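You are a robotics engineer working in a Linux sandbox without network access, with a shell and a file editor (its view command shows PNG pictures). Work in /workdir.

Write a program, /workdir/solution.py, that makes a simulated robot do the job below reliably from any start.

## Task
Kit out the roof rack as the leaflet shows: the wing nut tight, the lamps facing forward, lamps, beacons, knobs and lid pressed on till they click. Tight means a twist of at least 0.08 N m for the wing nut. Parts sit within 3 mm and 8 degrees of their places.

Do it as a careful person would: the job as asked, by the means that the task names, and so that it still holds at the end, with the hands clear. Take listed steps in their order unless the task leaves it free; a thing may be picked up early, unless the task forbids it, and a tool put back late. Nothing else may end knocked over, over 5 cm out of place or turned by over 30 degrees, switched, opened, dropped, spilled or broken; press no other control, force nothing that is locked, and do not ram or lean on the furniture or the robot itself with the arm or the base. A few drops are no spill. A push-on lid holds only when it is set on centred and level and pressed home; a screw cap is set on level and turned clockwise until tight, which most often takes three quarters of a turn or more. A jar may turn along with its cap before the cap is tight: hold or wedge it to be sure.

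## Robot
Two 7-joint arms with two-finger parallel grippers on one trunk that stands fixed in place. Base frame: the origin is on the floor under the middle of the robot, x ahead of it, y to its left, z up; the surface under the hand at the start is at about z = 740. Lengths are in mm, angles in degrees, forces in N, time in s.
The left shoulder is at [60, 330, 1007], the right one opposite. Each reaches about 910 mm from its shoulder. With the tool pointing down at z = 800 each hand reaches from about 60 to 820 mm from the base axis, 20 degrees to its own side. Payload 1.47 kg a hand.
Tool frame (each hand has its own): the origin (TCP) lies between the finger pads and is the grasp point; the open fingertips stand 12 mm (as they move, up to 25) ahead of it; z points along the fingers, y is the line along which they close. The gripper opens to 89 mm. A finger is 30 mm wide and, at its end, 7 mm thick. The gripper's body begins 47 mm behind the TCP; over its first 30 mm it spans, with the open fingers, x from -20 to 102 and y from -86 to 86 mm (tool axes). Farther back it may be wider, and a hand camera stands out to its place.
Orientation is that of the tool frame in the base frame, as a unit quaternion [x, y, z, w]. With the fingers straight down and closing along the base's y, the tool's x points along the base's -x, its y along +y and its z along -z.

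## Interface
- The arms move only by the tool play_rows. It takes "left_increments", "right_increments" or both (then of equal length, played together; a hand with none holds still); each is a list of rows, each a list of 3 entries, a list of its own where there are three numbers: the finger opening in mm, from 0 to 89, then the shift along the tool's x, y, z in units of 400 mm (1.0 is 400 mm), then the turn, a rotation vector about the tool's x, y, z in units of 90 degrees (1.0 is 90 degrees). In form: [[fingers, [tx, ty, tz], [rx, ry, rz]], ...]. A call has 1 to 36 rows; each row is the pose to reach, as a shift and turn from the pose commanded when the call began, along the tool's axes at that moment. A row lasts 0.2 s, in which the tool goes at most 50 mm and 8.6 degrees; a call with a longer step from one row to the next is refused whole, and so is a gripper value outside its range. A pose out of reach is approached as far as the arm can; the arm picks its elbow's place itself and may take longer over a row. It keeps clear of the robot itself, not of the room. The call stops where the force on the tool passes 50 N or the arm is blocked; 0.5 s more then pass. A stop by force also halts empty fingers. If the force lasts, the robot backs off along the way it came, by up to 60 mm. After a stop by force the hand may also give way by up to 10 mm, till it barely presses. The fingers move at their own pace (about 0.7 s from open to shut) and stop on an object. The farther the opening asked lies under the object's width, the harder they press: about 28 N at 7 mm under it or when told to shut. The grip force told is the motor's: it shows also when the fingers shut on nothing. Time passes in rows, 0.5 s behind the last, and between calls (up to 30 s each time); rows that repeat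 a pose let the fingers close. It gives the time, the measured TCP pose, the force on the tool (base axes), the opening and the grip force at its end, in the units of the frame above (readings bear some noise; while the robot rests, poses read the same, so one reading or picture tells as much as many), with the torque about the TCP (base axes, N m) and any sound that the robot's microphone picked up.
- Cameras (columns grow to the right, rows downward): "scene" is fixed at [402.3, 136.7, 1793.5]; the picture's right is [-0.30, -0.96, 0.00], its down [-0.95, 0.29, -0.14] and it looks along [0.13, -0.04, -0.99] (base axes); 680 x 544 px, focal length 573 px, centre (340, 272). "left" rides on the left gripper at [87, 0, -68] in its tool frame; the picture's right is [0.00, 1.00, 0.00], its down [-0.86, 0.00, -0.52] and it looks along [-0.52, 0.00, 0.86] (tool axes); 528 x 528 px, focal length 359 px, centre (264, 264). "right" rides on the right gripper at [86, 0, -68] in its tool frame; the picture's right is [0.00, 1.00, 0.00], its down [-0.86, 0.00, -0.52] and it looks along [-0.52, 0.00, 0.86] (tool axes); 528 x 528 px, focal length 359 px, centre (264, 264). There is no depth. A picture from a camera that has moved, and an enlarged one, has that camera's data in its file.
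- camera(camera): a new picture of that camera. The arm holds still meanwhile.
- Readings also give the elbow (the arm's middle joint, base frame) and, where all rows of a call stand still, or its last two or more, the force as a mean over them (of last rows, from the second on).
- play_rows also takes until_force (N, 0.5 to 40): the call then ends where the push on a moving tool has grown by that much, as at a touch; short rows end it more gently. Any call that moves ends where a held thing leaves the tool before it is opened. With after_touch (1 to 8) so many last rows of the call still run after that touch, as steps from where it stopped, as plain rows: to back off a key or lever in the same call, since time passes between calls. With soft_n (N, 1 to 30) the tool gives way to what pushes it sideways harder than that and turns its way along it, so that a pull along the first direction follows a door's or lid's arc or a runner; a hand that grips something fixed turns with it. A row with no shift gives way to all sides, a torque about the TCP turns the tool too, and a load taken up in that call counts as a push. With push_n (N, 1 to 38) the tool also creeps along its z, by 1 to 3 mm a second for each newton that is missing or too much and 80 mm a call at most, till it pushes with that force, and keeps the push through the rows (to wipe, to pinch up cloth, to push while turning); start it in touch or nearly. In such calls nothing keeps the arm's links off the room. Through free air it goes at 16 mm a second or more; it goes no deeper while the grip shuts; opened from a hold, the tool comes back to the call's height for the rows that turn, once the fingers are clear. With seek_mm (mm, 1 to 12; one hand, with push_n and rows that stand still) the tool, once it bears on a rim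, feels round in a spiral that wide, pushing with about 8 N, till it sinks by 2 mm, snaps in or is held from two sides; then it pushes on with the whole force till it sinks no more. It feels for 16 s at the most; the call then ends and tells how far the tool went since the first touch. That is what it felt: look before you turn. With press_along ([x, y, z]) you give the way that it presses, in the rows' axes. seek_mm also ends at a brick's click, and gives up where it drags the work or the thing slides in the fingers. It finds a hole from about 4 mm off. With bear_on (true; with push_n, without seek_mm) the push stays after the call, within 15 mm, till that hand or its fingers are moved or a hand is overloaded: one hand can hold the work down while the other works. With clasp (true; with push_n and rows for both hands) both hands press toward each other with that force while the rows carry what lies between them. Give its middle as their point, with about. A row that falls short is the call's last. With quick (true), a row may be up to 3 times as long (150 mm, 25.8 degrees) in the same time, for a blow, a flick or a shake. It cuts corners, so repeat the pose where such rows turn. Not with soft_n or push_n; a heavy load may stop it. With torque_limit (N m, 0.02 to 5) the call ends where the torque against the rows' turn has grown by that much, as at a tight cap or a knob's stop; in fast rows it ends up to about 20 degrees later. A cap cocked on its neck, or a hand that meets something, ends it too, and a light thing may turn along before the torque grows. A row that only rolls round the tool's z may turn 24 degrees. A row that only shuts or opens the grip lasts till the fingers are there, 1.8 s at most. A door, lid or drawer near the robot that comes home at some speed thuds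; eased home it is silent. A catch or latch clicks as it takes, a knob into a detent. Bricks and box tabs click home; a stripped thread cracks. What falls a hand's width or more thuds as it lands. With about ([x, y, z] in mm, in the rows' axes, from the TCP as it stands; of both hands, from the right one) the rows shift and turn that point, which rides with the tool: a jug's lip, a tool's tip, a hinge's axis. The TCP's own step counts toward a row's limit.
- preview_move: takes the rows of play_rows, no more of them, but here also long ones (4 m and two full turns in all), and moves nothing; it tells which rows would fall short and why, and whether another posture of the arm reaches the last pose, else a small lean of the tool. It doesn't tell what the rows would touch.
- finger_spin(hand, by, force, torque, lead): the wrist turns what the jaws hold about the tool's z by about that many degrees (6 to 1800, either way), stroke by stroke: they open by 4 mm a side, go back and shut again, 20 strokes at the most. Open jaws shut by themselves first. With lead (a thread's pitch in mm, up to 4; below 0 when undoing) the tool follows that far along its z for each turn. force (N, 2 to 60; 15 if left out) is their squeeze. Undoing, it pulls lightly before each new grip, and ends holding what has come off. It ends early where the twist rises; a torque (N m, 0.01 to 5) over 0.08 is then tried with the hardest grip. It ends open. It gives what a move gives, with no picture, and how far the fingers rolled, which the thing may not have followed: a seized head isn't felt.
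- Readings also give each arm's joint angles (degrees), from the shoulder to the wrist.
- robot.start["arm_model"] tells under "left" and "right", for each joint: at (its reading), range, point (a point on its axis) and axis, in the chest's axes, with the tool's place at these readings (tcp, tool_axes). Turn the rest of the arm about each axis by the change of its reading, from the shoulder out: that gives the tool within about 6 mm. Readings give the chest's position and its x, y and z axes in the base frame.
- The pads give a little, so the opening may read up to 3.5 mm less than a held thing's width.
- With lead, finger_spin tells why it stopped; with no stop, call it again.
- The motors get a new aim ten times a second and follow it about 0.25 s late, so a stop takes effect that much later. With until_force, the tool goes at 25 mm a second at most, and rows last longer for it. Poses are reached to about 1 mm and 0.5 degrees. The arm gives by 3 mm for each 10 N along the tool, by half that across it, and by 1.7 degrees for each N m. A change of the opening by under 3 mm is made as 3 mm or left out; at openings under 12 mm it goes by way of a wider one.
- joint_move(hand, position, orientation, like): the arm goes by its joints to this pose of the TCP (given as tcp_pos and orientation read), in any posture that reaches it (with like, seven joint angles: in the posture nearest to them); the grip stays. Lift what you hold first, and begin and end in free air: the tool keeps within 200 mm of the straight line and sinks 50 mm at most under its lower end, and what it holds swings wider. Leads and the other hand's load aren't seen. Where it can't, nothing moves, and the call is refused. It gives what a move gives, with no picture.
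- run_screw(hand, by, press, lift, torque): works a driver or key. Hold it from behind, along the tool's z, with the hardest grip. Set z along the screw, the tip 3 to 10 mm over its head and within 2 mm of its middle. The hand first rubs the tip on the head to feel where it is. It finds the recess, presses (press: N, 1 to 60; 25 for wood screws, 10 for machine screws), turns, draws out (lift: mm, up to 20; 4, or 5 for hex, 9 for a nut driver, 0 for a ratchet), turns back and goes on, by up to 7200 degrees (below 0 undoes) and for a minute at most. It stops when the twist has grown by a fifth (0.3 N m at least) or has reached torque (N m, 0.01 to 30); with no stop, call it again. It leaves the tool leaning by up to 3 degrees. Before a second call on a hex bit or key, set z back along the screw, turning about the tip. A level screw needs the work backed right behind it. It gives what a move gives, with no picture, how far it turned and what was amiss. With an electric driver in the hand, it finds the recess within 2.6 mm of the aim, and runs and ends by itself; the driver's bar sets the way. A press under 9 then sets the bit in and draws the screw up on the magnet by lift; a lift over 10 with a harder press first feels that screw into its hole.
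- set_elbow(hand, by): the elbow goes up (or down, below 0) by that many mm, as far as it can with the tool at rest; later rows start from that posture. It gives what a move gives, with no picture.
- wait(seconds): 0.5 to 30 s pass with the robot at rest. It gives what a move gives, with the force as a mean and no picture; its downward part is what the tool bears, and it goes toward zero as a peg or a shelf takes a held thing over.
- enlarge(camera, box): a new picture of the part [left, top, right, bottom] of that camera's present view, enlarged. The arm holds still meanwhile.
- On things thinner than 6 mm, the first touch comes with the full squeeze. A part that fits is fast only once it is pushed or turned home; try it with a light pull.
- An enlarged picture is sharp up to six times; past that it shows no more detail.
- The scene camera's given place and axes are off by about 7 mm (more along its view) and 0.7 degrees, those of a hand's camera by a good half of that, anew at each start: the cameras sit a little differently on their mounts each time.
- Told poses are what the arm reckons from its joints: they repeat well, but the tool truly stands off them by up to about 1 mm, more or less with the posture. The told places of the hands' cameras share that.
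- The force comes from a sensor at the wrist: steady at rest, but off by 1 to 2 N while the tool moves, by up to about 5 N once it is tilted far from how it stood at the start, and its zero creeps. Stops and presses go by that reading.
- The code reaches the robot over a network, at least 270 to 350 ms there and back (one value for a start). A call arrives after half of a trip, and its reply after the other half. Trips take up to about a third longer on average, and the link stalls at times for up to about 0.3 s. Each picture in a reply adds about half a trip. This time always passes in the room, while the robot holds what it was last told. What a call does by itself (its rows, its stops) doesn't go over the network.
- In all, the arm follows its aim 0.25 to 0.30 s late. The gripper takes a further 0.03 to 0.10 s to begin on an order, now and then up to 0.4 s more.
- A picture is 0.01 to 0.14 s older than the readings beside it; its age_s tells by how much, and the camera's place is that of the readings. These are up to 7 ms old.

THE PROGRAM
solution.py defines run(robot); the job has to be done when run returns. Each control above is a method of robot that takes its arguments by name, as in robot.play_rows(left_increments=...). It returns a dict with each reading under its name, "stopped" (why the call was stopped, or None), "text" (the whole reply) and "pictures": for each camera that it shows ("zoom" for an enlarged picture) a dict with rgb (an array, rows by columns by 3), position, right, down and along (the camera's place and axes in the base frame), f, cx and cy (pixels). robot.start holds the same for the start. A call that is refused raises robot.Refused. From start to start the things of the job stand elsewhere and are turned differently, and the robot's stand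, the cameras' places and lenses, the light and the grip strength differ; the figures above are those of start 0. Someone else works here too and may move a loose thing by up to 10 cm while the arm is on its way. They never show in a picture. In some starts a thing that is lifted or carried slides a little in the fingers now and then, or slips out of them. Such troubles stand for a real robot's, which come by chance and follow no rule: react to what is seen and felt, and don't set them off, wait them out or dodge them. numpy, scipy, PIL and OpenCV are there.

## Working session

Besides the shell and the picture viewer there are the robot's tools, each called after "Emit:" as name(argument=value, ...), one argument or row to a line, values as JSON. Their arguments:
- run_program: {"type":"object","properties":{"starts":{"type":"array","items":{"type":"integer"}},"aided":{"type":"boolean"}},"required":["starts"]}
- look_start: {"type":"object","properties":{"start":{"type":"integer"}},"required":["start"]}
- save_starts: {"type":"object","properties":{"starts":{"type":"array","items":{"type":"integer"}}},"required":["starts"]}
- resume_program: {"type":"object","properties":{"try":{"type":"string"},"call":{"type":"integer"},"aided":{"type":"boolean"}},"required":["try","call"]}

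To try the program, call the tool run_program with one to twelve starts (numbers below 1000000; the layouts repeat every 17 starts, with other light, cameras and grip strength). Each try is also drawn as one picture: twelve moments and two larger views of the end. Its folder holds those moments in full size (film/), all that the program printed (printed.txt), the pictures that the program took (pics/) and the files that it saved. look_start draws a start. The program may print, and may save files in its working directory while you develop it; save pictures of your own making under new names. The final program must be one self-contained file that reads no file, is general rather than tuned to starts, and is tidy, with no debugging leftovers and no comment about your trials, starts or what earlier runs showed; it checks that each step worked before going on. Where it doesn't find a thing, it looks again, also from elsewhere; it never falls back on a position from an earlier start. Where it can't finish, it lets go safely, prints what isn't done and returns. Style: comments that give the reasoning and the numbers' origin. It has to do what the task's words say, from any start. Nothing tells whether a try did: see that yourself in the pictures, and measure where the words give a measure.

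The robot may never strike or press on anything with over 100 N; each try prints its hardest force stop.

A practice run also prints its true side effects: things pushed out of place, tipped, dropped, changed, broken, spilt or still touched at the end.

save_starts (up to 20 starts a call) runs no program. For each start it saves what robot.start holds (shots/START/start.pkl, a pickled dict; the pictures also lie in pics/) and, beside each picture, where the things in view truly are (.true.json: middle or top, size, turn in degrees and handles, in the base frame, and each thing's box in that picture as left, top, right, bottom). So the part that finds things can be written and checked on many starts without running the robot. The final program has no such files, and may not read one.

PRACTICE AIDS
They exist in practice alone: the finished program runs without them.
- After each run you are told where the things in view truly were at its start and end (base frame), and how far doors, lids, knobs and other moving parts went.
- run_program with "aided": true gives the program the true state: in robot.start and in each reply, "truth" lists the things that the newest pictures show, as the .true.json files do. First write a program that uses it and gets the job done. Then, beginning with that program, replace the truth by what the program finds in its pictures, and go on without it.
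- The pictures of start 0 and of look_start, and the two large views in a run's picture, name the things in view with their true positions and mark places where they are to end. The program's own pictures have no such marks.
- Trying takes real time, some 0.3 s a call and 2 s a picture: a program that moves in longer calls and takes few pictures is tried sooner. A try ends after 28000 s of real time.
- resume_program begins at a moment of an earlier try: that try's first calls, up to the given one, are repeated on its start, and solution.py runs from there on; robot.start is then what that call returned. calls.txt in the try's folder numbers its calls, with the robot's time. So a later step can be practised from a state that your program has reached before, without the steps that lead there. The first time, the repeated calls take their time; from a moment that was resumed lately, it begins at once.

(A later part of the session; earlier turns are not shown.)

```bash
cd /workdir; cat src/f_arm.py
```

```text
# ---------------------------------------------------------------------------------------------
# The arms: what they can reach, what they would touch, and how they are moved.
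# ---------------------------------------------------------------------------------------------

class Stuck(Exception):
    """A step cannot go on as planned."""


class Cornered(Stuck):
    """No hand can get at a part, or at its place."""


class Chain:
    """The joints of one arm, from the model that the robot tells. Angles in radians."""

    def __init__(self, model, chest):
        self.rest = np.radians(model['at'])
        self.low, self.high = np.radians(model['range']).T
        self.low[3] = np.radians(26)    # the elbow is straight at 23 degrees and must not fold over
        self.axes = unit(np.array(model['axis']) @ chest[:3, :3].T)
        self.points = moved(chest, np.array(model['point']))
        self.tool = chest @ pose(Rotation.from_matrix(np.array(model['tool_axes']).T).as_matrix(), model['tcp'])
        self.shoulder = self.points[0]

    def forward(self, joints):
        """For rows of joint angles: the tool's pose, and a point on each axis and its direction."""
        n = len(joints)
        R, p = np.tile(np.eye(3), (n, 1, 1)), np.zeros((n, 3))
        points, axes = np.empty((2, n, 7, 3))
        sin, cos = np.sin(joints - self.rest), np.cos(joints - self.rest)
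        for j, (point, axis) in enumerate(zip(self.points, self.axes)):
            points[:, j], axes[:, j], K = R @ point + p, R @ axis, np.cross(np.eye(3), axis)
            R = R @ (np.eye(3) + sin[:, j, None, None] * K + (1 - cos[:, j, None, None]) * (K @ K))
            p = points[:, j] - R @ point
        return poses(R, p) @ self.tool, points, axes

    def solve(self, goals, seed=None, rounds=24):
        """Joint angles for tool poses, by damped least squares. Like the robot, it keeps the elbow
        up and 20 degrees to the outside.
        Returns them, whether each pose is reached, and the points on the axes."""
        joints = np.array(np.broadcast_to(np.radians([0, 30, 0, 90, 0, 60, 0]) if seed is None else seed, (len(goals), 7)))
        if seed is None:
            x, y, _ = (goals[:, :3, 3] - self.shoulder).T
            joints[:, 0] = self.axes[0, 2] * np.arctan2(y, x)
        # The last joint takes up the roll first, lest the whole arm be swung round for it.
        T, _, axes = self.forward(joints)
        left = T[:, :3, :3].transpose(0, 2, 1) @ goals[:, :3, :3]
        joints[:, 6] += np.sign(axes[0, 6] @ T[0, :3, 2]) * np.arctan2(left[:, 1, 0] - left[:, 0, 1], left[:, 0, 0] + left[:, 1, 1])
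        for k in range(rounds + 1):
            T, points, axes = self.forward(joints)
            off = Rotation.from_matrix(goals[:, :3, :3] @ T[:, :3, :3].transpose(0, 2, 1)).as_rotvec()
            miss = np.hstack([(goals[:, :3, 3] - T[:, :3, 3]) / 300, off])
            if k == rounds:
                return joints, np.linalg.norm(miss, axis=1) < 0.006, points
            rates = np.concatenate([np.cross(axes, T[:, None, :3, 3] - points) / 300, axes], 2)
            J = rates.transpose(0, 2, 1)
            drift = (joints + np.radians(20)) * [0, 0, -0.2, 0, 0, 0, 0] * (k < rounds - 5)
            step = drift + (rates @ np.linalg.solve(J @ rates + (1e-3 + 0.5 ** (k + 2)) * np.eye(6), miss[..., None] - J @ drift[..., None]))[..., 0]
            joints += step / np.maximum(1, np.abs(step).max(1, keepdims=True) / 0.5)
            joints[:, 6] = (joints[:, 6] + np.pi) % (2 * np.pi) - np.pi
            joints[:, :6] = np.clip(joints[:, :6], self.low[:6], self.high[:6])

    def strain(self, goals, room):
        """A price for each tool pose, infinite where it is out of reach or the arm would touch
        something. The robot picks its own elbow, so the joints keep well off their limits: the
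        wrist is straight at 0 degrees, and past 130 the camera meets the forearm."""
        joints, reached, points = self.solve(goals)
        elbow, roll, wrist, spin = np.degrees(joints[:, 3:]).T
        margins = np.array([(elbow - 31) / 40, (160 - elbow) / 15, (wrist + 15) / 50, (128 - wrist) / 20,
                            (115 - np.abs(roll)) / 30, (163 - np.abs(spin)) / 15, (points[:, 5, 0] - 170) / 60])
        links = np.stack([points[:, 6], points[:, 5], (points[:, 5] + points[:, 3]) / 2], 1)
        fine = reached & (margins > 0).all(0) & (links[..., 2] - 70 > room.wide.at(links)).all(1)
        return np.where(fine, 7 * np.square(1 - margins.clip(0, 1)).sum(0), np.inf)


def skin(pieces, spacing):
    """Points all over the faces of convex pieces, about that far apart."""
    points = []
    for piece in pieces:
        for a, b, c in piece[ConvexHull(piece).simplices]:
            n = int(np.ceil(2 * max(np.linalg.norm([b - a, c - a, c - b], axis=1)) / spacing))
            s, t = (np.argwhere(np.add.outer(np.arange(n + 1), np.arange(n + 1)) <= n) / n).T
            points.append(a + s[:, None] * (b - a) + t[:, None] * (c - a))
    points = np.vstack(list(pieces) + points)
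    return points[np.unique(np.round(points / spacing), axis=0, return_index=True)[1]]


@functools.cache
def hand_points(width, opening, mesh=14):
    """Points on the hand while it closes from an opening to a width: those on the rims of the
    fingers, which come close to things, and those on all the rest, a mesh apart."""
    def rim(half, top, tip, ys):
        down, across = np.arange(tip, top, -3), np.linspace(-half, half, int(half / 1.5) + 1)
        return [box((-half, half), ys, down), box(across, ys, [tip])]

    tip, outer = fingertip(width), opening / 2 + 7
    plate = np.linspace(width / 2 + 1, outer, int((outer - width / 2) / 3) + 1)
    finger = np.vstack(rim(15, tip - 42, tip, plate) + rim(8, tip - 42, tip - 8, [outer + 3.5, outer + 7]))
    return np.vstack([finger, finger * [1, -1, 1]]), skin(jaw_pieces(opening)[2::3] + BODY_PIECES, mesh)


class Room:
    """The heights of everything but one part, widened by several margins. A finer mesh of points
    on the hand takes longer to check, and lets it come closer."""

    def __init__(self, scene, without=None, mesh=14):
        self.mesh, self.margin = mesh, 0.43 * mesh
        relief = scene.relief(without).add(scene.on_table(NEXT_DOOR))
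        self.tight, self.loose, self.roomy = (relief.widened(radius) for radius in (1.5, 4.5, mesh - 2))
        self.wide = Relief(relief.centre, cv2.dilate(relief.heights, np.ones((121, 121))))

    @staticmethod
    def headroom(relief, tools, points):
        """How far the points, carried by each tool pose, stay over the heights."""
        batches = np.array_split(tools.astype('f4'), len(tools) // 500 + 1)
        carried = (points.astype('f4') @ T[:, :3, :3].transpose(0, 2, 1) + T[:, None, :3, 3] for T in batches)
        return np.concatenate([(p[..., 2] - relief.at(p)).min(1) for p in carried])

    def crowding(self, tools, width, opening):
        """A price for how near the hand comes to things, infinite where it might touch. Parts and
        heights are known to about 0.5 mm, so the fingers keep 1 mm off."""
        fingers, rest = hand_points(width, opening, self.mesh)
        price = np.full(len(tools), np.inf)
        free = np.nonzero(self.headroom(self.tight, tools, fingers[::9]) > 1)[0]
        free = free[self.headroom(self.roomy, tools[free], rest) > self.margin]
        tools = tools[free]
        # Jaws that do not close level come in on a slant.
        gap = np.minimum(*(self.headroom(self.tight, backed_off(tools, way), fingers) for way in (0, 14)))
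        near = self.headroom(self.loose, tools, fingers) < 0
        price[free] = np.where(gap > 1, 4 / np.maximum(gap, 1) + 3 * near, np.inf)
        return price


def backed_off(tools, way):
    """Tool poses moved by that way along the steepest line between the pads."""
    closing = tools[..., :3, 1]
    result = tools.copy()
    result[..., :3, 3] += way * unit(Z - closing[..., 2:] * closing)
    return result


def paced(path, mm, degrees=7.6):
    """Poses along a path, no more than that far apart. A row may go 50 mm and 8.6 degrees."""
    turns = Rotation.from_matrix(path[:, :3, :3])
    effort = np.maximum(np.linalg.norm(np.diff(path[:, :3, 3], axis=0), axis=1) / mm,
                        np.degrees((turns[:-1].inv() * turns[1:]).magnitude()) / degrees)
    done = np.concatenate([[0], np.cumsum(effort + 1e-6)])
    at = np.linspace(0, done[-1], int(np.ceil(done[-1])) + 1)[1:]
    return poses(Slerp(done, turns)(at).as_matrix(), np.stack([np.interp(at, done, p) for p in path[:, :3, 3].T], 1))


# What a hand holds: the part, its pose in the tool's frame, its width between the pads, and
# the tool pose at which it was taken.
Load = collections.namedtuple('Load', 'part held width taken')


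class Arm:
    """One arm with its hand and camera."""

    def __init__(self, robot, side):
        self.robot, self.side, self.lens = robot, side, Lens()
        start = robot.start
        chest = pose(Rotation.from_matrix(np.array(start['chest axes']).T).as_matrix(), start['chest position'])
        self.chain = Chain(start['arm_model'][side], chest)
        self.whole = start['pictures'][side]
        self.opening = 89    # as last asked for
        self.load = None
        self.sounds = []
        # The pictures tell a place of the tool that lies up to 1 mm from that of the readings.
        self.bias = View(self.whole, self.lens, 89).told[:3, 3] - start[f'{side}_tcp_pos']
        self.read(start)

    def read(self, reply):
        """Takes in the readings of a reply. Returns why the call was stopped, or None."""
        def reading(name):
            return np.array(reply[f'{self.side}_{name}'])

        self.tool = pose(Rotation.from_quat(reading('orientation')).as_matrix(),
                         reading('tcp_pos') + self.bias + self.lens.offset)
        self.joints, self.gap = np.radians(reading('joint angles')), float(reading('finger_gap'))
        self.force, self.torque = reading('contact_force'), reading('wrist_torque')
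        self.sounds += re.findall('heard: (.*)', reply['text'])
        trace(self, reply)  # DEV
        # Held things keep the fingers 4.5 mm or more from where they are told to be.
        if self.load and ('left the tool' in (reply['stopped'] or '') or self.gap < self.opening + 2.5):
            part, held, self.load = self.load.part, self.load.held, None
            part.left_at = moved(self.tool @ held, part.kind.shape.middle)
            raise Stuck(f'the {part.kind.name} slipped out of the fingers')
        return reply['stopped']

    def play(self, path, opening=None, **options):
        """Plays a row for each tool pose of the path. Returns why it ended early, or None."""
        self.opening = self.opening if opening is None else float(np.clip(opening, 0, 89))
        path = np.array(path)
        while len(path):
            steps = inverse(self.tool) @ path[:36]
            turns = rotation_vector(steps)
            # A rotation vector cannot say more than half a turn.
            count = len(list(itertools.takewhile(lambda v: np.linalg.norm(v) < 179, turns)))
            rows = [[self.opening, list(T[:3, 3] / 400), list(v / 90)] for T, v in zip(steps[:count], turns)]
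            try:
                stopped = self.read(self.robot.play_rows(**{self.side + '_increments': rows}, **options))
            except self.robot.Refused as refusal:
                raise Stuck(f'a move was refused: {refusal}')
            off = inverse(path[count - 1]) @ self.tool
            if stopped or not options and (np.linalg.norm(off[:3, 3]) > 12 or np.linalg.norm(rotation_vector(off)) > 4):
                return stopped or 'out of reach'
            path = path[count:]
        return None

    def move(self, goal, mm=25, opening=None, **options):
        """Goes straight to a pose, by so many mm a row."""
        return self.play(paced(np.array([self.tool, goal]), mm), opening, **options)

    def grip(self, opening):
        self.play([self.tool], opening)

    def push(self, newtons, rows=6, **options):
        """Presses straight down. The arm bends outward under load, which would cock a part on its
        pin, so the tool is told to give way to anything over 1 N from the side."""
        return self.play([self.tool] * rows, push_n=newtons, press_along=list(-self.tool[2, :3]), **options or {'soft_n': 1})

    def clicked(self):
        return any('snap' in sound or 'click' in sound for sound in self.sounds)

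    def route(self, goal, room):
        """A path to a pose that keeps 15 mm over everything. The hand turns as it would if all
        joints went evenly, so no joint is wound past its end. Where the straight way is out of
        reach, the path bows toward a place where the arm is at ease."""
        end, reached, _ = self.chain.solve(goal[None])
        share = np.linspace(0, 1, 41)[:, None]
        blend = self.joints + share * (end - self.joints)
        points = np.vstack([p[::3] for p in hand_points(round(self.gap), 89)]
                           + ([moved(self.load.held, self.load.part.kind.shape.corners)] if self.load else []))
        line = self.tool[:3, 3] + share * (goal[:3, 3] - self.tool[:3, 3])
        ease = self.chain.shoulder * [1, 0.6, 1] + [420, 0, -60]
        for bow in (0, 0.3, 0.6, 1) if reached[0] else ():
            path = poses(self.chain.forward(blend)[0][:, :3, :3], line + bow * np.sin(np.pi * share) * (ease - line))
            path[0], path[-1] = self.tool, goal
            lift = (15 - room.headroom(room.roomy, path, points)).clip(0)
            lift = ndimage.maximum_filter1d(lift, 5)
            # Rise first and sink last, with no dips between.
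            height = path[:, 2, 3] + lift
            path[:, 2, 3] = np.minimum(np.maximum.accumulate(height), np.maximum.accumulate(height[::-1])[::-1])
            joints, fine, _ = self.chain.solve(path, blend)
            if fine.all() and np.abs(np.diff(joints, axis=0)).max() < 0.6:
                return np.concatenate([[self.tool], path, [goal]]), end[0]
        return None, end[0]

    def travel(self, goal, room, opening=None):
        """Goes to a pose through free air."""
        path, joints = self.route(goal, room)
        stopped = 'out of reach' if path is None else self.play(paced(path, 40), opening)
        if stopped == 'out of reach':
            # The robot finds its own way by the joints, but that may sag by 50 mm and swings wide.
            high = pose(goal[:3, :3], [*goal[:2, 3], max(goal[2, 3], self.chain.shoulder[2] - 60)])
            self.move(shift(0, 0, max(high[2, 3] - self.tool[2, 3], 0)) @ self.tool, 40, opening)
            try:
                stopped = self.read(self.robot.joint_move(
                    hand=self.side, position=list(high[:3, 3]), like=list(np.degrees(joints)),
                    orientation=list(Rotation.from_matrix(goal[:3, :3]).as_quat()))) or self.move(goal, 40)
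            except self.robot.Refused as refusal:
                stopped = str(refusal)
        if stopped:
            raise Stuck(f'the {self.side} arm did not get there: {stopped}')

    def picture(self, points=None, margin=0):
        """A whole picture, or an enlarged one of these points with a margin in mm."""
        if points is None:
            picture = self.robot.camera(camera=self.side)['pictures'][self.side]
        else:
            points, f = moved(inverse(self.tool @ self.lens.mount), points), self.whole['f']
            uv = [self.whole['cx'], self.whole['cy']] + f * points[:, :2] / points[:, 2:]
            size = len(self.whole['rgb'])
            # Pictures are sharp up to six times.
            side = int(np.clip(np.ptp(uv, axis=0).max() + 2 * margin * f / points[:, 2].mean(), size / 6, size))
            left, top = (int(c) for c in np.clip((uv.min(0) + uv.max(0) - side) / 2, 0, size - side))
            picture = self.robot.enlarge(camera=self.side, box=[left, top, left + side, top + side])['pictures']['zoom']
        view = View(picture, self.lens, self.gap, self.load)
        # The camera's place is told more finely than the tool's, and after the arm has settled.
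        self.bias += 0.15 * np.clip((view.tool - self.tool)[:3, 3], -1, 1)
        self.tool = view.tool
        keep(self, view, picture)  # DEV
        return view
```

```bash
cd /workdir; cat src/h_eyes.py; cat src/g_planner.py
```

```text
# ---------------------------------------------------------------------------------------------
# Looking: the survey of the table, and close looks at single parts.
# ---------------------------------------------------------------------------------------------

def aimed(R, spot, distance):
    """The tool pose, turned as R, at which the camera looks at a spot from that far."""
    return shift(spot - moved(R @ MOUNT, distance * Z)) @ R


class Eyes:
    """Moves the cameras about and keeps the scene up to date."""

    def __init__(self, robot):
        self.arms = [Arm(robot, side) for side in ('left', 'right')]
        self.scene, self.working = None, None

    def park(self, arm):
        """Out to its own side, where the other arm never comes."""
        aside = pose((turn(Z, 180) @ DOWN)[:3, :3], arm.chain.shoulder * [1, 1.55, 1] + [210, 0, 40])
        if np.linalg.norm(arm.tool[:3, 3] - aside[:3, 3]) > 30:
            arm.travel(aside, Room(self.scene))

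    def travel(self, arm, goal, opening=None):
        if arm is not self.working:
            self.park(self.arms[arm is self.arms[0]])
            self.working = arm
        arm.travel(goal, Room(self.scene), opening)

    def find_station(self):
        """Finds the rack roughly, from where the hands are or else from higher up and farther out."""
        # The hands start over the table, whose height the task gives as about 740.
        views = []
        for step in None, (-40, 0, 60), (60, 60, 0), (60, -120, 0):
            for arm in self.arms:
                if step:
                    arm.move(shift(step) @ arm.tool, 40)
                views.append(arm.picture())
            rack = find_rack(views, 740)
            if rack is not None:
                self.scene = Scene(rack, find_leaflet(views, rack))
                return
        raise Stuck('the rack is nowhere to be seen')

    def sweep(self, arm, spots, yaw=180):
        """Whole pictures from 330 mm over these spots of the board, given in the station's frame."""
        views, room = [], Room(self.scene)
        for x, y in spots:
            spot = moved(self.scene.station, np.array([x, y, BOARD]))
            # Straight down if the arm can, else more and more on a slant.
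            R = turn(Z, yaw) @ DOWN @ turn(Y, 31.16)
            away = np.cross(spot - arm.chain.shoulder, Z)
            goals = np.array([aimed(turn(away, lean) @ R, spot, 330) for lean in (0, -12, 12, -24, 24, 36, 48)])
            fine = np.isfinite(arm.chain.strain(goals, room) + room.crowding(goals, 89, 89))
            if fine.any():
                self.travel(arm, goals[fine.argmax()], 89)
                views.append(arm.picture())
        return views

    def sweep_table(self, arm, yaw=180):
        side = np.sign(arm.chain.shoulder[1])
        return self.sweep(arm, [(x, side * y) for x, y in ((-130, 260), (120, 260), (120, 70), (-130, 70))], yaw)

    def go_and_see(self, spot, distance, part=None, seen_from=(), arms=None):
        """Brings a camera to where it has a clear view of a spot, from another side than before."""
        room, options = Room(self.scene), []
        hiding = self.scene.relief(part)
        for arm in arms or self.arms:
            away = np.cross(spot - arm.chain.shoulder, Z)
            goals = np.array([aimed(turn(away, lean) @ turn(Z, yaw) @ DOWN, spot, distance)
                              for lean in (0, 15, 30, 45) for yaw in range(0, 360, 20)])
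            rays = -(goals @ MOUNT)[:, :3, 2]
            line = spot + np.arange(12, 90, 3.)[:, None, None] * rays
            price = arm.chain.strain(goals, room) + room.crowding(goals, 89, 89)
            price += 15 * (line[..., 2] < hiding.at(line) + 4).any(0) + np.abs(angle_between(rays, Z) - 35) / 4
            price += np.degrees(np.abs(arm.chain.solve(goals)[0] - arm.joints).max(1)) / 40 + 4 * (arm is not self.working)
            for view in seen_from:
                price += (55 - angle_between(rays, view.pose[:3, 3] - spot)).clip(0) / 2
            options.append((price.min(), arm, goals[price.argmin()]))
        price, arm, goal = min(options, key=lambda option: option[0])
        if not np.isfinite(price):
            raise Stuck('no camera can be brought to a place that has to be seen')
        self.travel(arm, goal, 89)
        return arm

    def feel_height(self, arm, rack):
        """Touches the lamp bar between its pins with shut fingers. Returns the deck's height as
        the arm reckons it, and a picture of the fingers half shut."""
        turns = np.array([rack @ shift(LAMP_PINS[0][0], 0, BAR + fingertip(0)) @ turn(Z, yaw) @ DOWN for yaw in (0, 180)])
        touch = turns[arm.chain.strain(turns, Room(self.scene)).argmin()]
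        self.travel(arm, shift(0, 0, 45) @ touch, 20)
        fingers = arm.picture()
        arm.move(shift(0, 0, 12) @ touch, 8, 0)
        if not arm.move(shift(0, 0, -7) @ touch, 1, until_force=3):
            raise Stuck('the lamp bar was not felt where it was seen')
        height = arm.tool[2, 3] - fingertip(arm.gap) - BAR
        arm.move(shift(0, 0, 45) @ touch, 10)
        return height, fingers

    def calibrate(self, arm, views):
        """Finds where the camera sits on this hand. Returns the rack's pose as this arm reckons
        it, and three more pictures of the rack from the sides."""
        arm.lens.mount = find_fingers(views[-2:])
        rack, sides = self.scene.rack, []
        for _ in range(3):
            self.go_and_see(moved(rack, np.array([-30, 0, 0])), 270, seen_from=sides or views[-1:], arms=[arm])
            sides.append(arm.picture())
        rack = fit_rack(sides, [view.behind_jaws for view in sides], rack, [9, 9, 6, 0.2, 0.2, 2], (12, 3, 1.5), True)[0]
        arm.lens.mount, rack, _ = calibrate(views[-2:], sides + views[-2:], rack, 6)
        rack[2, 3], fingers = self.feel_height(arm, rack)
        arm.lens.mount, rack, share = calibrate(views[-2:] + [fingers], sides + views[-2:], rack, 0.3)
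        note('calibrated', arm.side, share, six(rack), six(inverse(MOUNT) @ arm.lens.mount))  # DEV
        if share < 0.35:
            raise Stuck(f'the rack does not fit the pictures of the {arm.side} camera')
        arm.lens.grey = deck_colour(sides + views[-2:], rack)
        return rack, sides

    def survey(self):
        """Calibrates both cameras and looks for all parts."""
        self.find_station()
        views, racks = [], []
        for arm in self.arms:
            own = self.sweep_table(arm)
            rack, sides = self.calibrate(arm, own)
            views, racks = views + own + sides, racks + [rack]
        rack = level_pose(np.mean(racks, 0))
        for arm, own in zip(self.arms, racks):
            arm.lens.offset = (rack - own)[:3, 3]
            arm.tool = shift(arm.lens.offset) @ arm.tool
        self.scene = Scene(rack, find_leaflet(views, rack))
        doubts = {part: self.scene.search(part, views) for part in self.scene.parts}
        note('survey', [(p.kind.name, f and round(float(f.colour), 2)) for p, f in doubts.items()])  # DEV
        for part, found in doubts.items():
            if found is None or found.colour < SURE:
                with contextlib.suppress(Stuck):
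                    self.locate(part, views)

    def glance(self, arm, but=None):
        """Takes a whole picture, follows the rack in it, and marks the loose parts that it no longer
        shows where they were. Returns the rack's pose as the arm reckons it in this posture."""
        scene, view = self.scene, arm.picture()
        veils, spread = [scene.veil(view)], np.array([1.5, 1.5, 0.6, 0.1, 0.1, 0.5])
        rack, found, sought = fit_rack([view], veils, scene.rack, spread, (2.5, 1.2, 0.7))
        note('glance', view.call, six(inverse(scene.rack) @ rack), found / max(sought, 1), sought)  # DEV
        # A rack that has kept its place shows over half of its edges.
        if sought > 100 and found < 0.5 * sought:
            wide = fit_rack([view], veils, scene.rack, spread * [4, 4, 1, 1, 1, 4], (10, 3, 1.2, 0.7), True)
            note('  wide', six(inverse(scene.rack) @ wide[0]), wide[1] / max(wide[2], 1), wide[2])  # DEV
            if wide[1] > 1.2 * found:
                rack, found, sought = wide
        if found > max(0.42 * sought, 100):
            scene.move_rack(level_pose(rack, scene.station[2, 3]))
        elif sought > 500:
            scene.rack_doubted = True
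            raise Stuck('the rack is no longer where it was')
        for part in scene.others(None):
            if part.place is None and part is not but:
                colour, seen = Finder(scene, part, [view], part.middle).agreement(part.pose)
                if seen > 0.7 and colour < -0.2:
                    note('gone', part.kind.name, part.middle, colour)  # DEV
                    part.doubted = True
        return rack if found > 0.42 * sought else scene.rack

    def find_rack_again(self):
        """Looks for the rack from high up, starting from its last pose and from its grey outline."""
        scene, views = self.scene, []
        for _ in range(2):
            views.append(self.go_and_see(scene.rack[:3, 3], 330, seen_from=views).picture())
        fits = []
        for guess in scene.rack, find_rack(views, scene.table):
            if guess is not None:
                scene.move_rack(guess)
                veils = [scene.veil(view) for view in views]
                fits.append(fit_rack(views, veils, guess, [9, 9, 0.6, 0.1, 0.1, 3], (12, 3, 1.2, 0.7), True))
        rack, found, sought = max(fits, key=lambda fit: fit[1])
        note('rack again', six(rack), found / sought)  # DEV
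        scene.move_rack(level_pose(rack, scene.station[2, 3]))
        scene.rack_doubted = False

    def look_at(self, part):
        """Takes close looks at a part from two sides. Returns whether it is there."""
        spot, radius, views = part.middle, part.kind.shape.radius, []
        for _ in range(2):
            arm = self.go_and_see(spot, 170 + radius, part, views)
            if not views:
                self.glance(arm, part)
            views.append(arm.picture(spot[None], radius + 14))
        found = Finder(self.scene, part, views, spot, least=0).best(part.pose)
        show('look', part, views, found)  # DEV
        part.pose, part.doubted = found.pose if credit(found) > LIKELY else None, False
        return part.pose is not None

    def locate(self, part, views=()):
        """Finds out just how a part lies. If it is not where it was, looks round that place, then
        all over the table, then all over it again from the other side."""
        if part.pose is not None:
            part.left_at = part.middle
            if self.look_at(part):
                return
        last = part.left_at

        def nearby():
            if last is None:
                return []
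            arm = self.go_and_see(last, 330, part)
            first = arm.picture()
            return [first, self.go_and_see(last, 330, part, [first]).picture()]

        for look in (lambda: views, nearby, lambda: [v for arm in self.arms for v in self.sweep_table(arm)],
                     lambda: [v for arm in self.arms for v in self.sweep_table(arm, 90) + self.sweep_table(arm, 270)]):
            pictures, wrong = look(), []
            while pictures and len(wrong) < 3 and self.scene.search(part, pictures, wrong):
                wrong.append(part.middle)
                if self.look_at(part):
                    return
        raise Stuck(f'the {part.kind.name} is nowhere to be seen')


# ---------------------------------------------------------------------------------------------
# Planning: which hand takes a part how, and where it puts it down.
# ---------------------------------------------------------------------------------------------

# A move takes a part with a tool pose in the part's own frame, and leaves it at a pose.
Move = collections.namedtuple('Move', 'price arm start grip width end')
PICK_PLAY, RELEASE_PLAY = 7, 5    # by how much the fingers stand wider than the part
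DOWN = turn(Y, 180)               # fingers straight down, the camera on the robot's side

# Tool poses in a part's frame, by direction and place on the pad; each direction's width and
# firmness; and a price that rises as the pads cover less of their patches.
Grips = collections.namedtuple('Grips', 'tools widths firm prices')


def grips_at(shape, closing, width, patches, firm, risk=0):
    """All ways to close the fingers along a direction on patches, which are sets of points."""
    places = box((0, -5, 5, -9, 9, -12, 12), [0], (-9, -4, 0, 1.5, 3, 4.5, 6.5, 9, 12))
    jaw, tip = shift(np.mean([patch.mean(0) for patch in patches], 0)) @ swing(Y, closing), fingertip(width)
    tools, covers = [], []
    for flip, pitch in itertools.product((0, 180), range(-180, 180, 5)):
        T = jaw @ turn(Y, pitch) @ turn(Z, flip) @ poses(np.eye(3), places - tip * Z)
        on_pads = [(patch - T[:, None, :3, 3]) @ T[:, :3, :3] - tip * Z for patch in patches]
        # The part must stay short of the links behind the fingers.
        deepest = tip - ((shape.corners - T[:, None, :3, 3]) @ T[0, :3, 2]).min(1)
        covers.append(np.min([((np.abs(p[..., 0]) < 14) & (p[..., 2] < -1.3) & (p[..., 2] > -36)).mean(1)
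                              for p in on_pads], 0) * (deepest < 50))
        tools.append(T)
    share = np.array(covers) / max(np.max(covers), 0.2)
    prices = np.where(share > 0.3, 3 / np.maximum(share, 0.3) + np.abs(places[:, 0]) / 6 + risk, np.inf)
    return Grips(np.array(tools), np.full(len(tools), width), np.full(len(tools), firm), prices)


def joined(grips):
    return Grips(*map(np.concatenate, zip(*grips)))


@functools.cache
def grips_of(kind):
    def patch(hold):
        return box(*(np.linspace(low, high, 1 + 15 * (high > low)) for low, high in (hold.xs, hold.ys, hold.zs)))

    return joined(grips_at(kind.shape, hold.closing, hold.width, [patch(hold)], hold.firm) for hold in kind.holds)


def pinches_of(part):
    """Grips that close level, at any yaw, on whatever stands out farthest. The part may turn in
    them, so they only serve to get it out of a corner. Rubber pads hold it while the line between
    the two contacts is within 40 degrees of the closing direction."""
    shape, grips = part.kind.shape, [grips_of(part.kind)]
    points = skin(shape.pieces, 1.5)
    for yaw in range(0, 180, 10):
        closing = turn(Z, yaw)[:3, 0] @ part.pose[:3, :3]
        along = points @ closing
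        patches = [points[along > along.max() - 1.5], points[along < along.min() + 1.5]]
        askew = angle_between(patches[0].mean(0) - patches[1].mean(0), closing)
        if askew < 40 and np.ptp(along) < 80:
            grips.append(grips_at(shape, closing, np.ceil(np.ptp(along)), [p[::len(p) // 40 + 1] for p in patches], False, 2 + askew / 6))
    return joined(grips)


def alike(kind, T):
    """The poses that look like this one. A round part is first rolled so that its y lies level."""
    if kind.fold == 0 and np.hypot(*T[2, :2]) > 0.02:
        T = T @ turn(Z, np.degrees(np.arctan2(T[2, 1], T[2, 0])))
    return np.array([T @ turn(Z, yaw) for yaw in np.arange(0, 360, 360 / (kind.fold or 24))])


class Planner:
    """Plans the next move of a part toward its place. A part that does not stand upright is first
    stood on a free spot of the board: it is taken with the hand leaning one way and put down
    with it leaning the other way. Where no arm reaches for that, it is first laid down anew."""

    def __init__(self, scene, arms, part, shunned, cornered=False):
        self.scene, self.arms, self.part, self.kind, self.shunned = scene, arms, part, part.kind, shunned
        self.room = Room(scene, part, 6 if cornered else 14)
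        self.grips, self.widths, self.firm, self.prices = pinches_of(part) if cornered else grips_of(part.kind)

    def table(self, places, play, wanted=True, lean_price=0.04):
        """The price of holding the part at each of these poses, by arm, pose and grip."""
        tools = places[:, None] @ self.grips[:, 0]
        lean = angle_between(tools[..., :3, 2], -Z)
        slant = np.degrees(np.arcsin(np.abs(tools[..., 2, 1]).clip(0, 1)))
        possible = (lean < 72) & (slant < 32)
        price = np.full(lean.shape + self.prices.shape[1:], np.inf)
        for width in set(self.widths):
            i, j, k = np.nonzero((possible & (self.widths == width))[..., None] & np.isfinite(self.prices) & wanted)
            price[i, j, k] = self.room.crowding(places[i] @ self.grips[j, k], width, min(width + play, 89))
        price += (lean_price * lean + 0.08 * slant)[..., None]
        i, j = np.nonzero(np.isfinite(price).any(2))
        tools = places[i] @ self.grips[j, price[i, j].argmin(1)]
        strain = np.full((len(self.arms),) + lean.shape, np.inf)
        for a, arm in enumerate(self.arms if len(i) else []):
            strain[a, i, j] = arm.chain.strain(tools, self.room)
            for side, T in self.shunned:
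                same = (angle_between(tools[:, :3, 0], T[:3, 0]) < 8) & (angle_between(tools[:, :3, 2], T[:3, 2]) < 8)
                strain[a, i, j] += 15 * (same & (side == arm.side) & (np.linalg.norm(tools[:, :3, 3] - T[:3, 3], axis=1) < 40))
        return (price + strain[..., None]).astype('f4')

    def cheapest(self, starts, taking, ends, leaving):
        """The cheapest move by two tables, or None."""
        total = taking.min(1) + self.prices + leaving.min(1)
        a, j, k = np.unravel_index(total.argmin(), total.shape)
        if not np.isfinite(total[a, j, k]):
            return None
        start, end = starts[taking[a, :, j, k].argmin()], ends[leaving[a, :, j, k].argmin()]
        return Move(total[a, j, k], self.arms[a], start, self.grips[j, k], self.widths[j], end)

    def onward(self, places, leaving):
        """For each of these poses, the price of the cheapest move from it."""
        taking = self.table(places, PICK_PLAY, np.isfinite(leaving).any((0, 1)))
        return (taking + (self.prices + leaving.min(1))[:, None]).min((0, 2, 3))

    def spots(self):
        """A roomy spot on the board to either side of the rack, as near the robot as may be."""
        relief, station = self.scene.relief(self.part), self.scene.station
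        raised = relief.heights > station[2, 3] + BOARD + 1
        space = Relief(relief.centre, cv2.distanceTransform((~raised).astype('u1'), cv2.DIST_L2, 5))
        spots = []
        for side in 1, -1:
            grid = moved(station, box(np.arange(-145, 135, 5), side * np.arange(100, 280, 5), [BOARD]))
            merit = np.minimum(space.at(grid), 75) - 0.1 * np.linalg.norm(grid[:, :2] - [520, 100 * side], axis=1)
            spots.append(grid[np.where(space.at(grid) > self.kind.shape.radius + 8, merit, merit - 100).argmax()])
        return spots

    def resting(self, rest, spots, short=0, coming=Z):
        """Poses on these spots with that side up, at all yaws, and short of it by so many degrees."""
        R = swing(rest, Z)
        if short:
            R = R @ turn(np.cross(coming, rest), short)
        corners = moved(R, self.kind.shape.corners - self.kind.shape.middle)
        places = [shift(spot - corners[:, 2].min() * Z) @ turn(Z, yaw) @ R @ shift(-self.kind.shape.middle)
                  for spot in spots for yaw in range(0, 360, 30)]
        return np.array(places)

    def setting_down(self, rest, spots, coming, later, wanted):
        """Poses and table for putting the part down with that side up, with the later prices added."""
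        shorts = (0, self.kind.rock / 2, self.kind.rock) if 45 < angle_between(coming, rest) < 135 else (0,)
        ends = np.concatenate([self.resting(rest, spots, short, coming) for short in shorts])
        extra = np.concatenate([later + 8 * short / max(self.kind.rock, 1) for short in shorts])
        ends, extra = ends[np.isfinite(extra)], extra[np.isfinite(extra)]
        if not len(ends):
            raise Stuck(f'there is no spot from which the {self.kind.name} could go on')
        return ends, self.table(ends, PICK_PLAY, wanted) + extra[:, None, None].astype('f4')

    def shift_aside(self):
        """A move that takes the part to a free spot and leaves it lying as it does, or None."""
        starts = self.part.pose[None]
        taking = self.table(starts, PICK_PLAY)
        ends = self.resting(self.part.pose[2, :3], self.spots())
        return self.cheapest(starts, taking, ends, self.table(ends, PICK_PLAY, np.isfinite(taking).any((0, 1))))

    def shove(self, way, length):
        """How the shut fingers can push the part that way and that far: a price, the arm, and the
        tool poses before and after. They stay 1.5 mm over all else and reach 3 mm down the part."""
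        part, room, (fingers, rest) = self.part, self.room, hand_points(0, 0, self.room.mesh)
        ahead = skin(part.pieces(), 3) + np.arange(0, length + 3, 2)[:, None, None] * way
        blocked = np.sum(room.tight.at(ahead) > ahead[..., 2] + 3, 1)
        if blocked.max() > blocked[0] or blocked[-1] > blocked[0] / 2:
            return None
        alone = Relief(room.tight.centre, np.full_like(room.tight.heights, self.scene.table)).add(part.pieces()).widened(3)
        steps, options = np.arange(-part.kind.shape.radius - 25, length + 3, 3), []
        for arm, lean, yaw in itertools.product(self.arms, (0, -15, 15, 28, 38), range(0, 360, 30)):
            R = turn(np.cross(part.middle - arm.chain.shoulder, Z), lean) @ turn(Z, yaw) @ DOWN
            tips = moved(R, fingers)
            low = tips[tips[:, 2] < tips[:, 2].min() + 2].mean(0)
            tools = poses(R[:3, :3], [*part.middle[:2], self.scene.table + 2] - low + steps[:, None] * way)
            depth = -room.headroom(alone, tools, fingers)
            first = max(np.argmax(depth > 0) - 1, 0)
            sweep = slice(first, first + length // 3 + 3)
            lift = max(np.max(1.5 - room.headroom(room.tight, tools[sweep], fingers)),
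                       np.max(room.margin - room.headroom(room.roomy, tools[sweep], rest)))
            bite, ends = depth[sweep].max() - lift, raised(tools[sweep][[0, -1]], lift)
            if bite > 3:
                options.append((30 / bite + arm.chain.strain(ends, room).max(), arm, *ends))
        return min((option for option in options if np.isfinite(option[0])), key=lambda option: option[0], default=None)

    def best_shove(self):
        """The shove after which the part is easiest to take, or None."""
        shape, options = self.kind.shape, []
        for length in 15, 30, 60:
            for yaw in range(0, 360, 30):
                way = turn(Z, yaw)[:3, 0]
                shove = self.shove(way, length)
                if shove:
                    middle, later = self.part.middle + length * way, Part(self.kind)
                    rest = self.kind.rest_near(self.part.pose[2, :3])
                    T = shift(length * way) @ about(self.part.middle, swing(self.part.pose[:3, :3] @ rest, Z)) @ self.part.pose
                    later.pose = raised(T, self.scene.ground.at(middle) - moved(T, shape.corners)[:, 2].min())
                    self.grips, self.widths, self.firm, self.prices = pinches_of(later)
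                    taking = (self.table(later.pose[None], PICK_PLAY) + self.prices).min()
                    options.append((min(taking, np.linalg.norm(middle - shove[1].chain.shoulder) / 10) + shove[0], *shove[1:]))
            if options and min(option[0] for option in options) < 30:
                break
        return min(options, key=lambda option: option[0], default=None)

    def mounting(self, goals):
        return self.table(goals, RELEASE_PLAY, self.firm[:, None], lean_price=0.2)

    def reaches(self, goal):
        return np.isfinite(self.mounting(alike(self.kind, goal))).any()

    def plan(self, goal):
        """Returns the next move, and whether it ends at the goal."""
        starts, goals = alike(self.kind, self.part.pose), alike(self.kind, goal)
        taking = self.table(starts, PICK_PLAY)
        wanted = np.isfinite(taking).any((0, 1))
        mounting = self.mounting(goals)
        up = starts[0][2, :3]
        # The tilt of a small part is not seen well enough to make up for it, so it is stood flat first.
        upright = angle_between(up, Z) < (32 if self.kind.shape.radius > 40 else 4)
        direct = self.cheapest(starts, taking, goals, mounting) if upright else None
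        if direct and direct.price < 25:
            return direct, True
        spots = self.spots()
        from_upright = self.onward(self.resting(Z, spots), mounting)
        moves = [self.cheapest(starts, taking, *self.setting_down(Z, spots, up, from_upright, wanted))]
        if direct and (not moves[0] or direct.price < moves[0].price + 10):
            return direct, True
        # Laying it down anew is one more move, which is given the price of 10 for its own risks.
        if up[2] < 0.5 and any(r[2] == 0 for r in self.kind.rests) and (not moves[0] or moves[0].price > 45):
            rest = min((r for r in self.kind.rests if r[2] == 0), key=lambda r: angle_between(r, up))
            from_lying = self.onward(self.resting(rest, spots), self.setting_down(Z, spots, rest, from_upright, True)[1])
            moves.append(self.cheapest(starts, taking, *self.setting_down(rest, spots, up, from_lying + 10, wanted)))
        if not any(moves):
            raise Cornered(f'no hand can take the {self.kind.name} as it lies')
        return min((move for move in moves if move), key=lambda move: move.price), False
```

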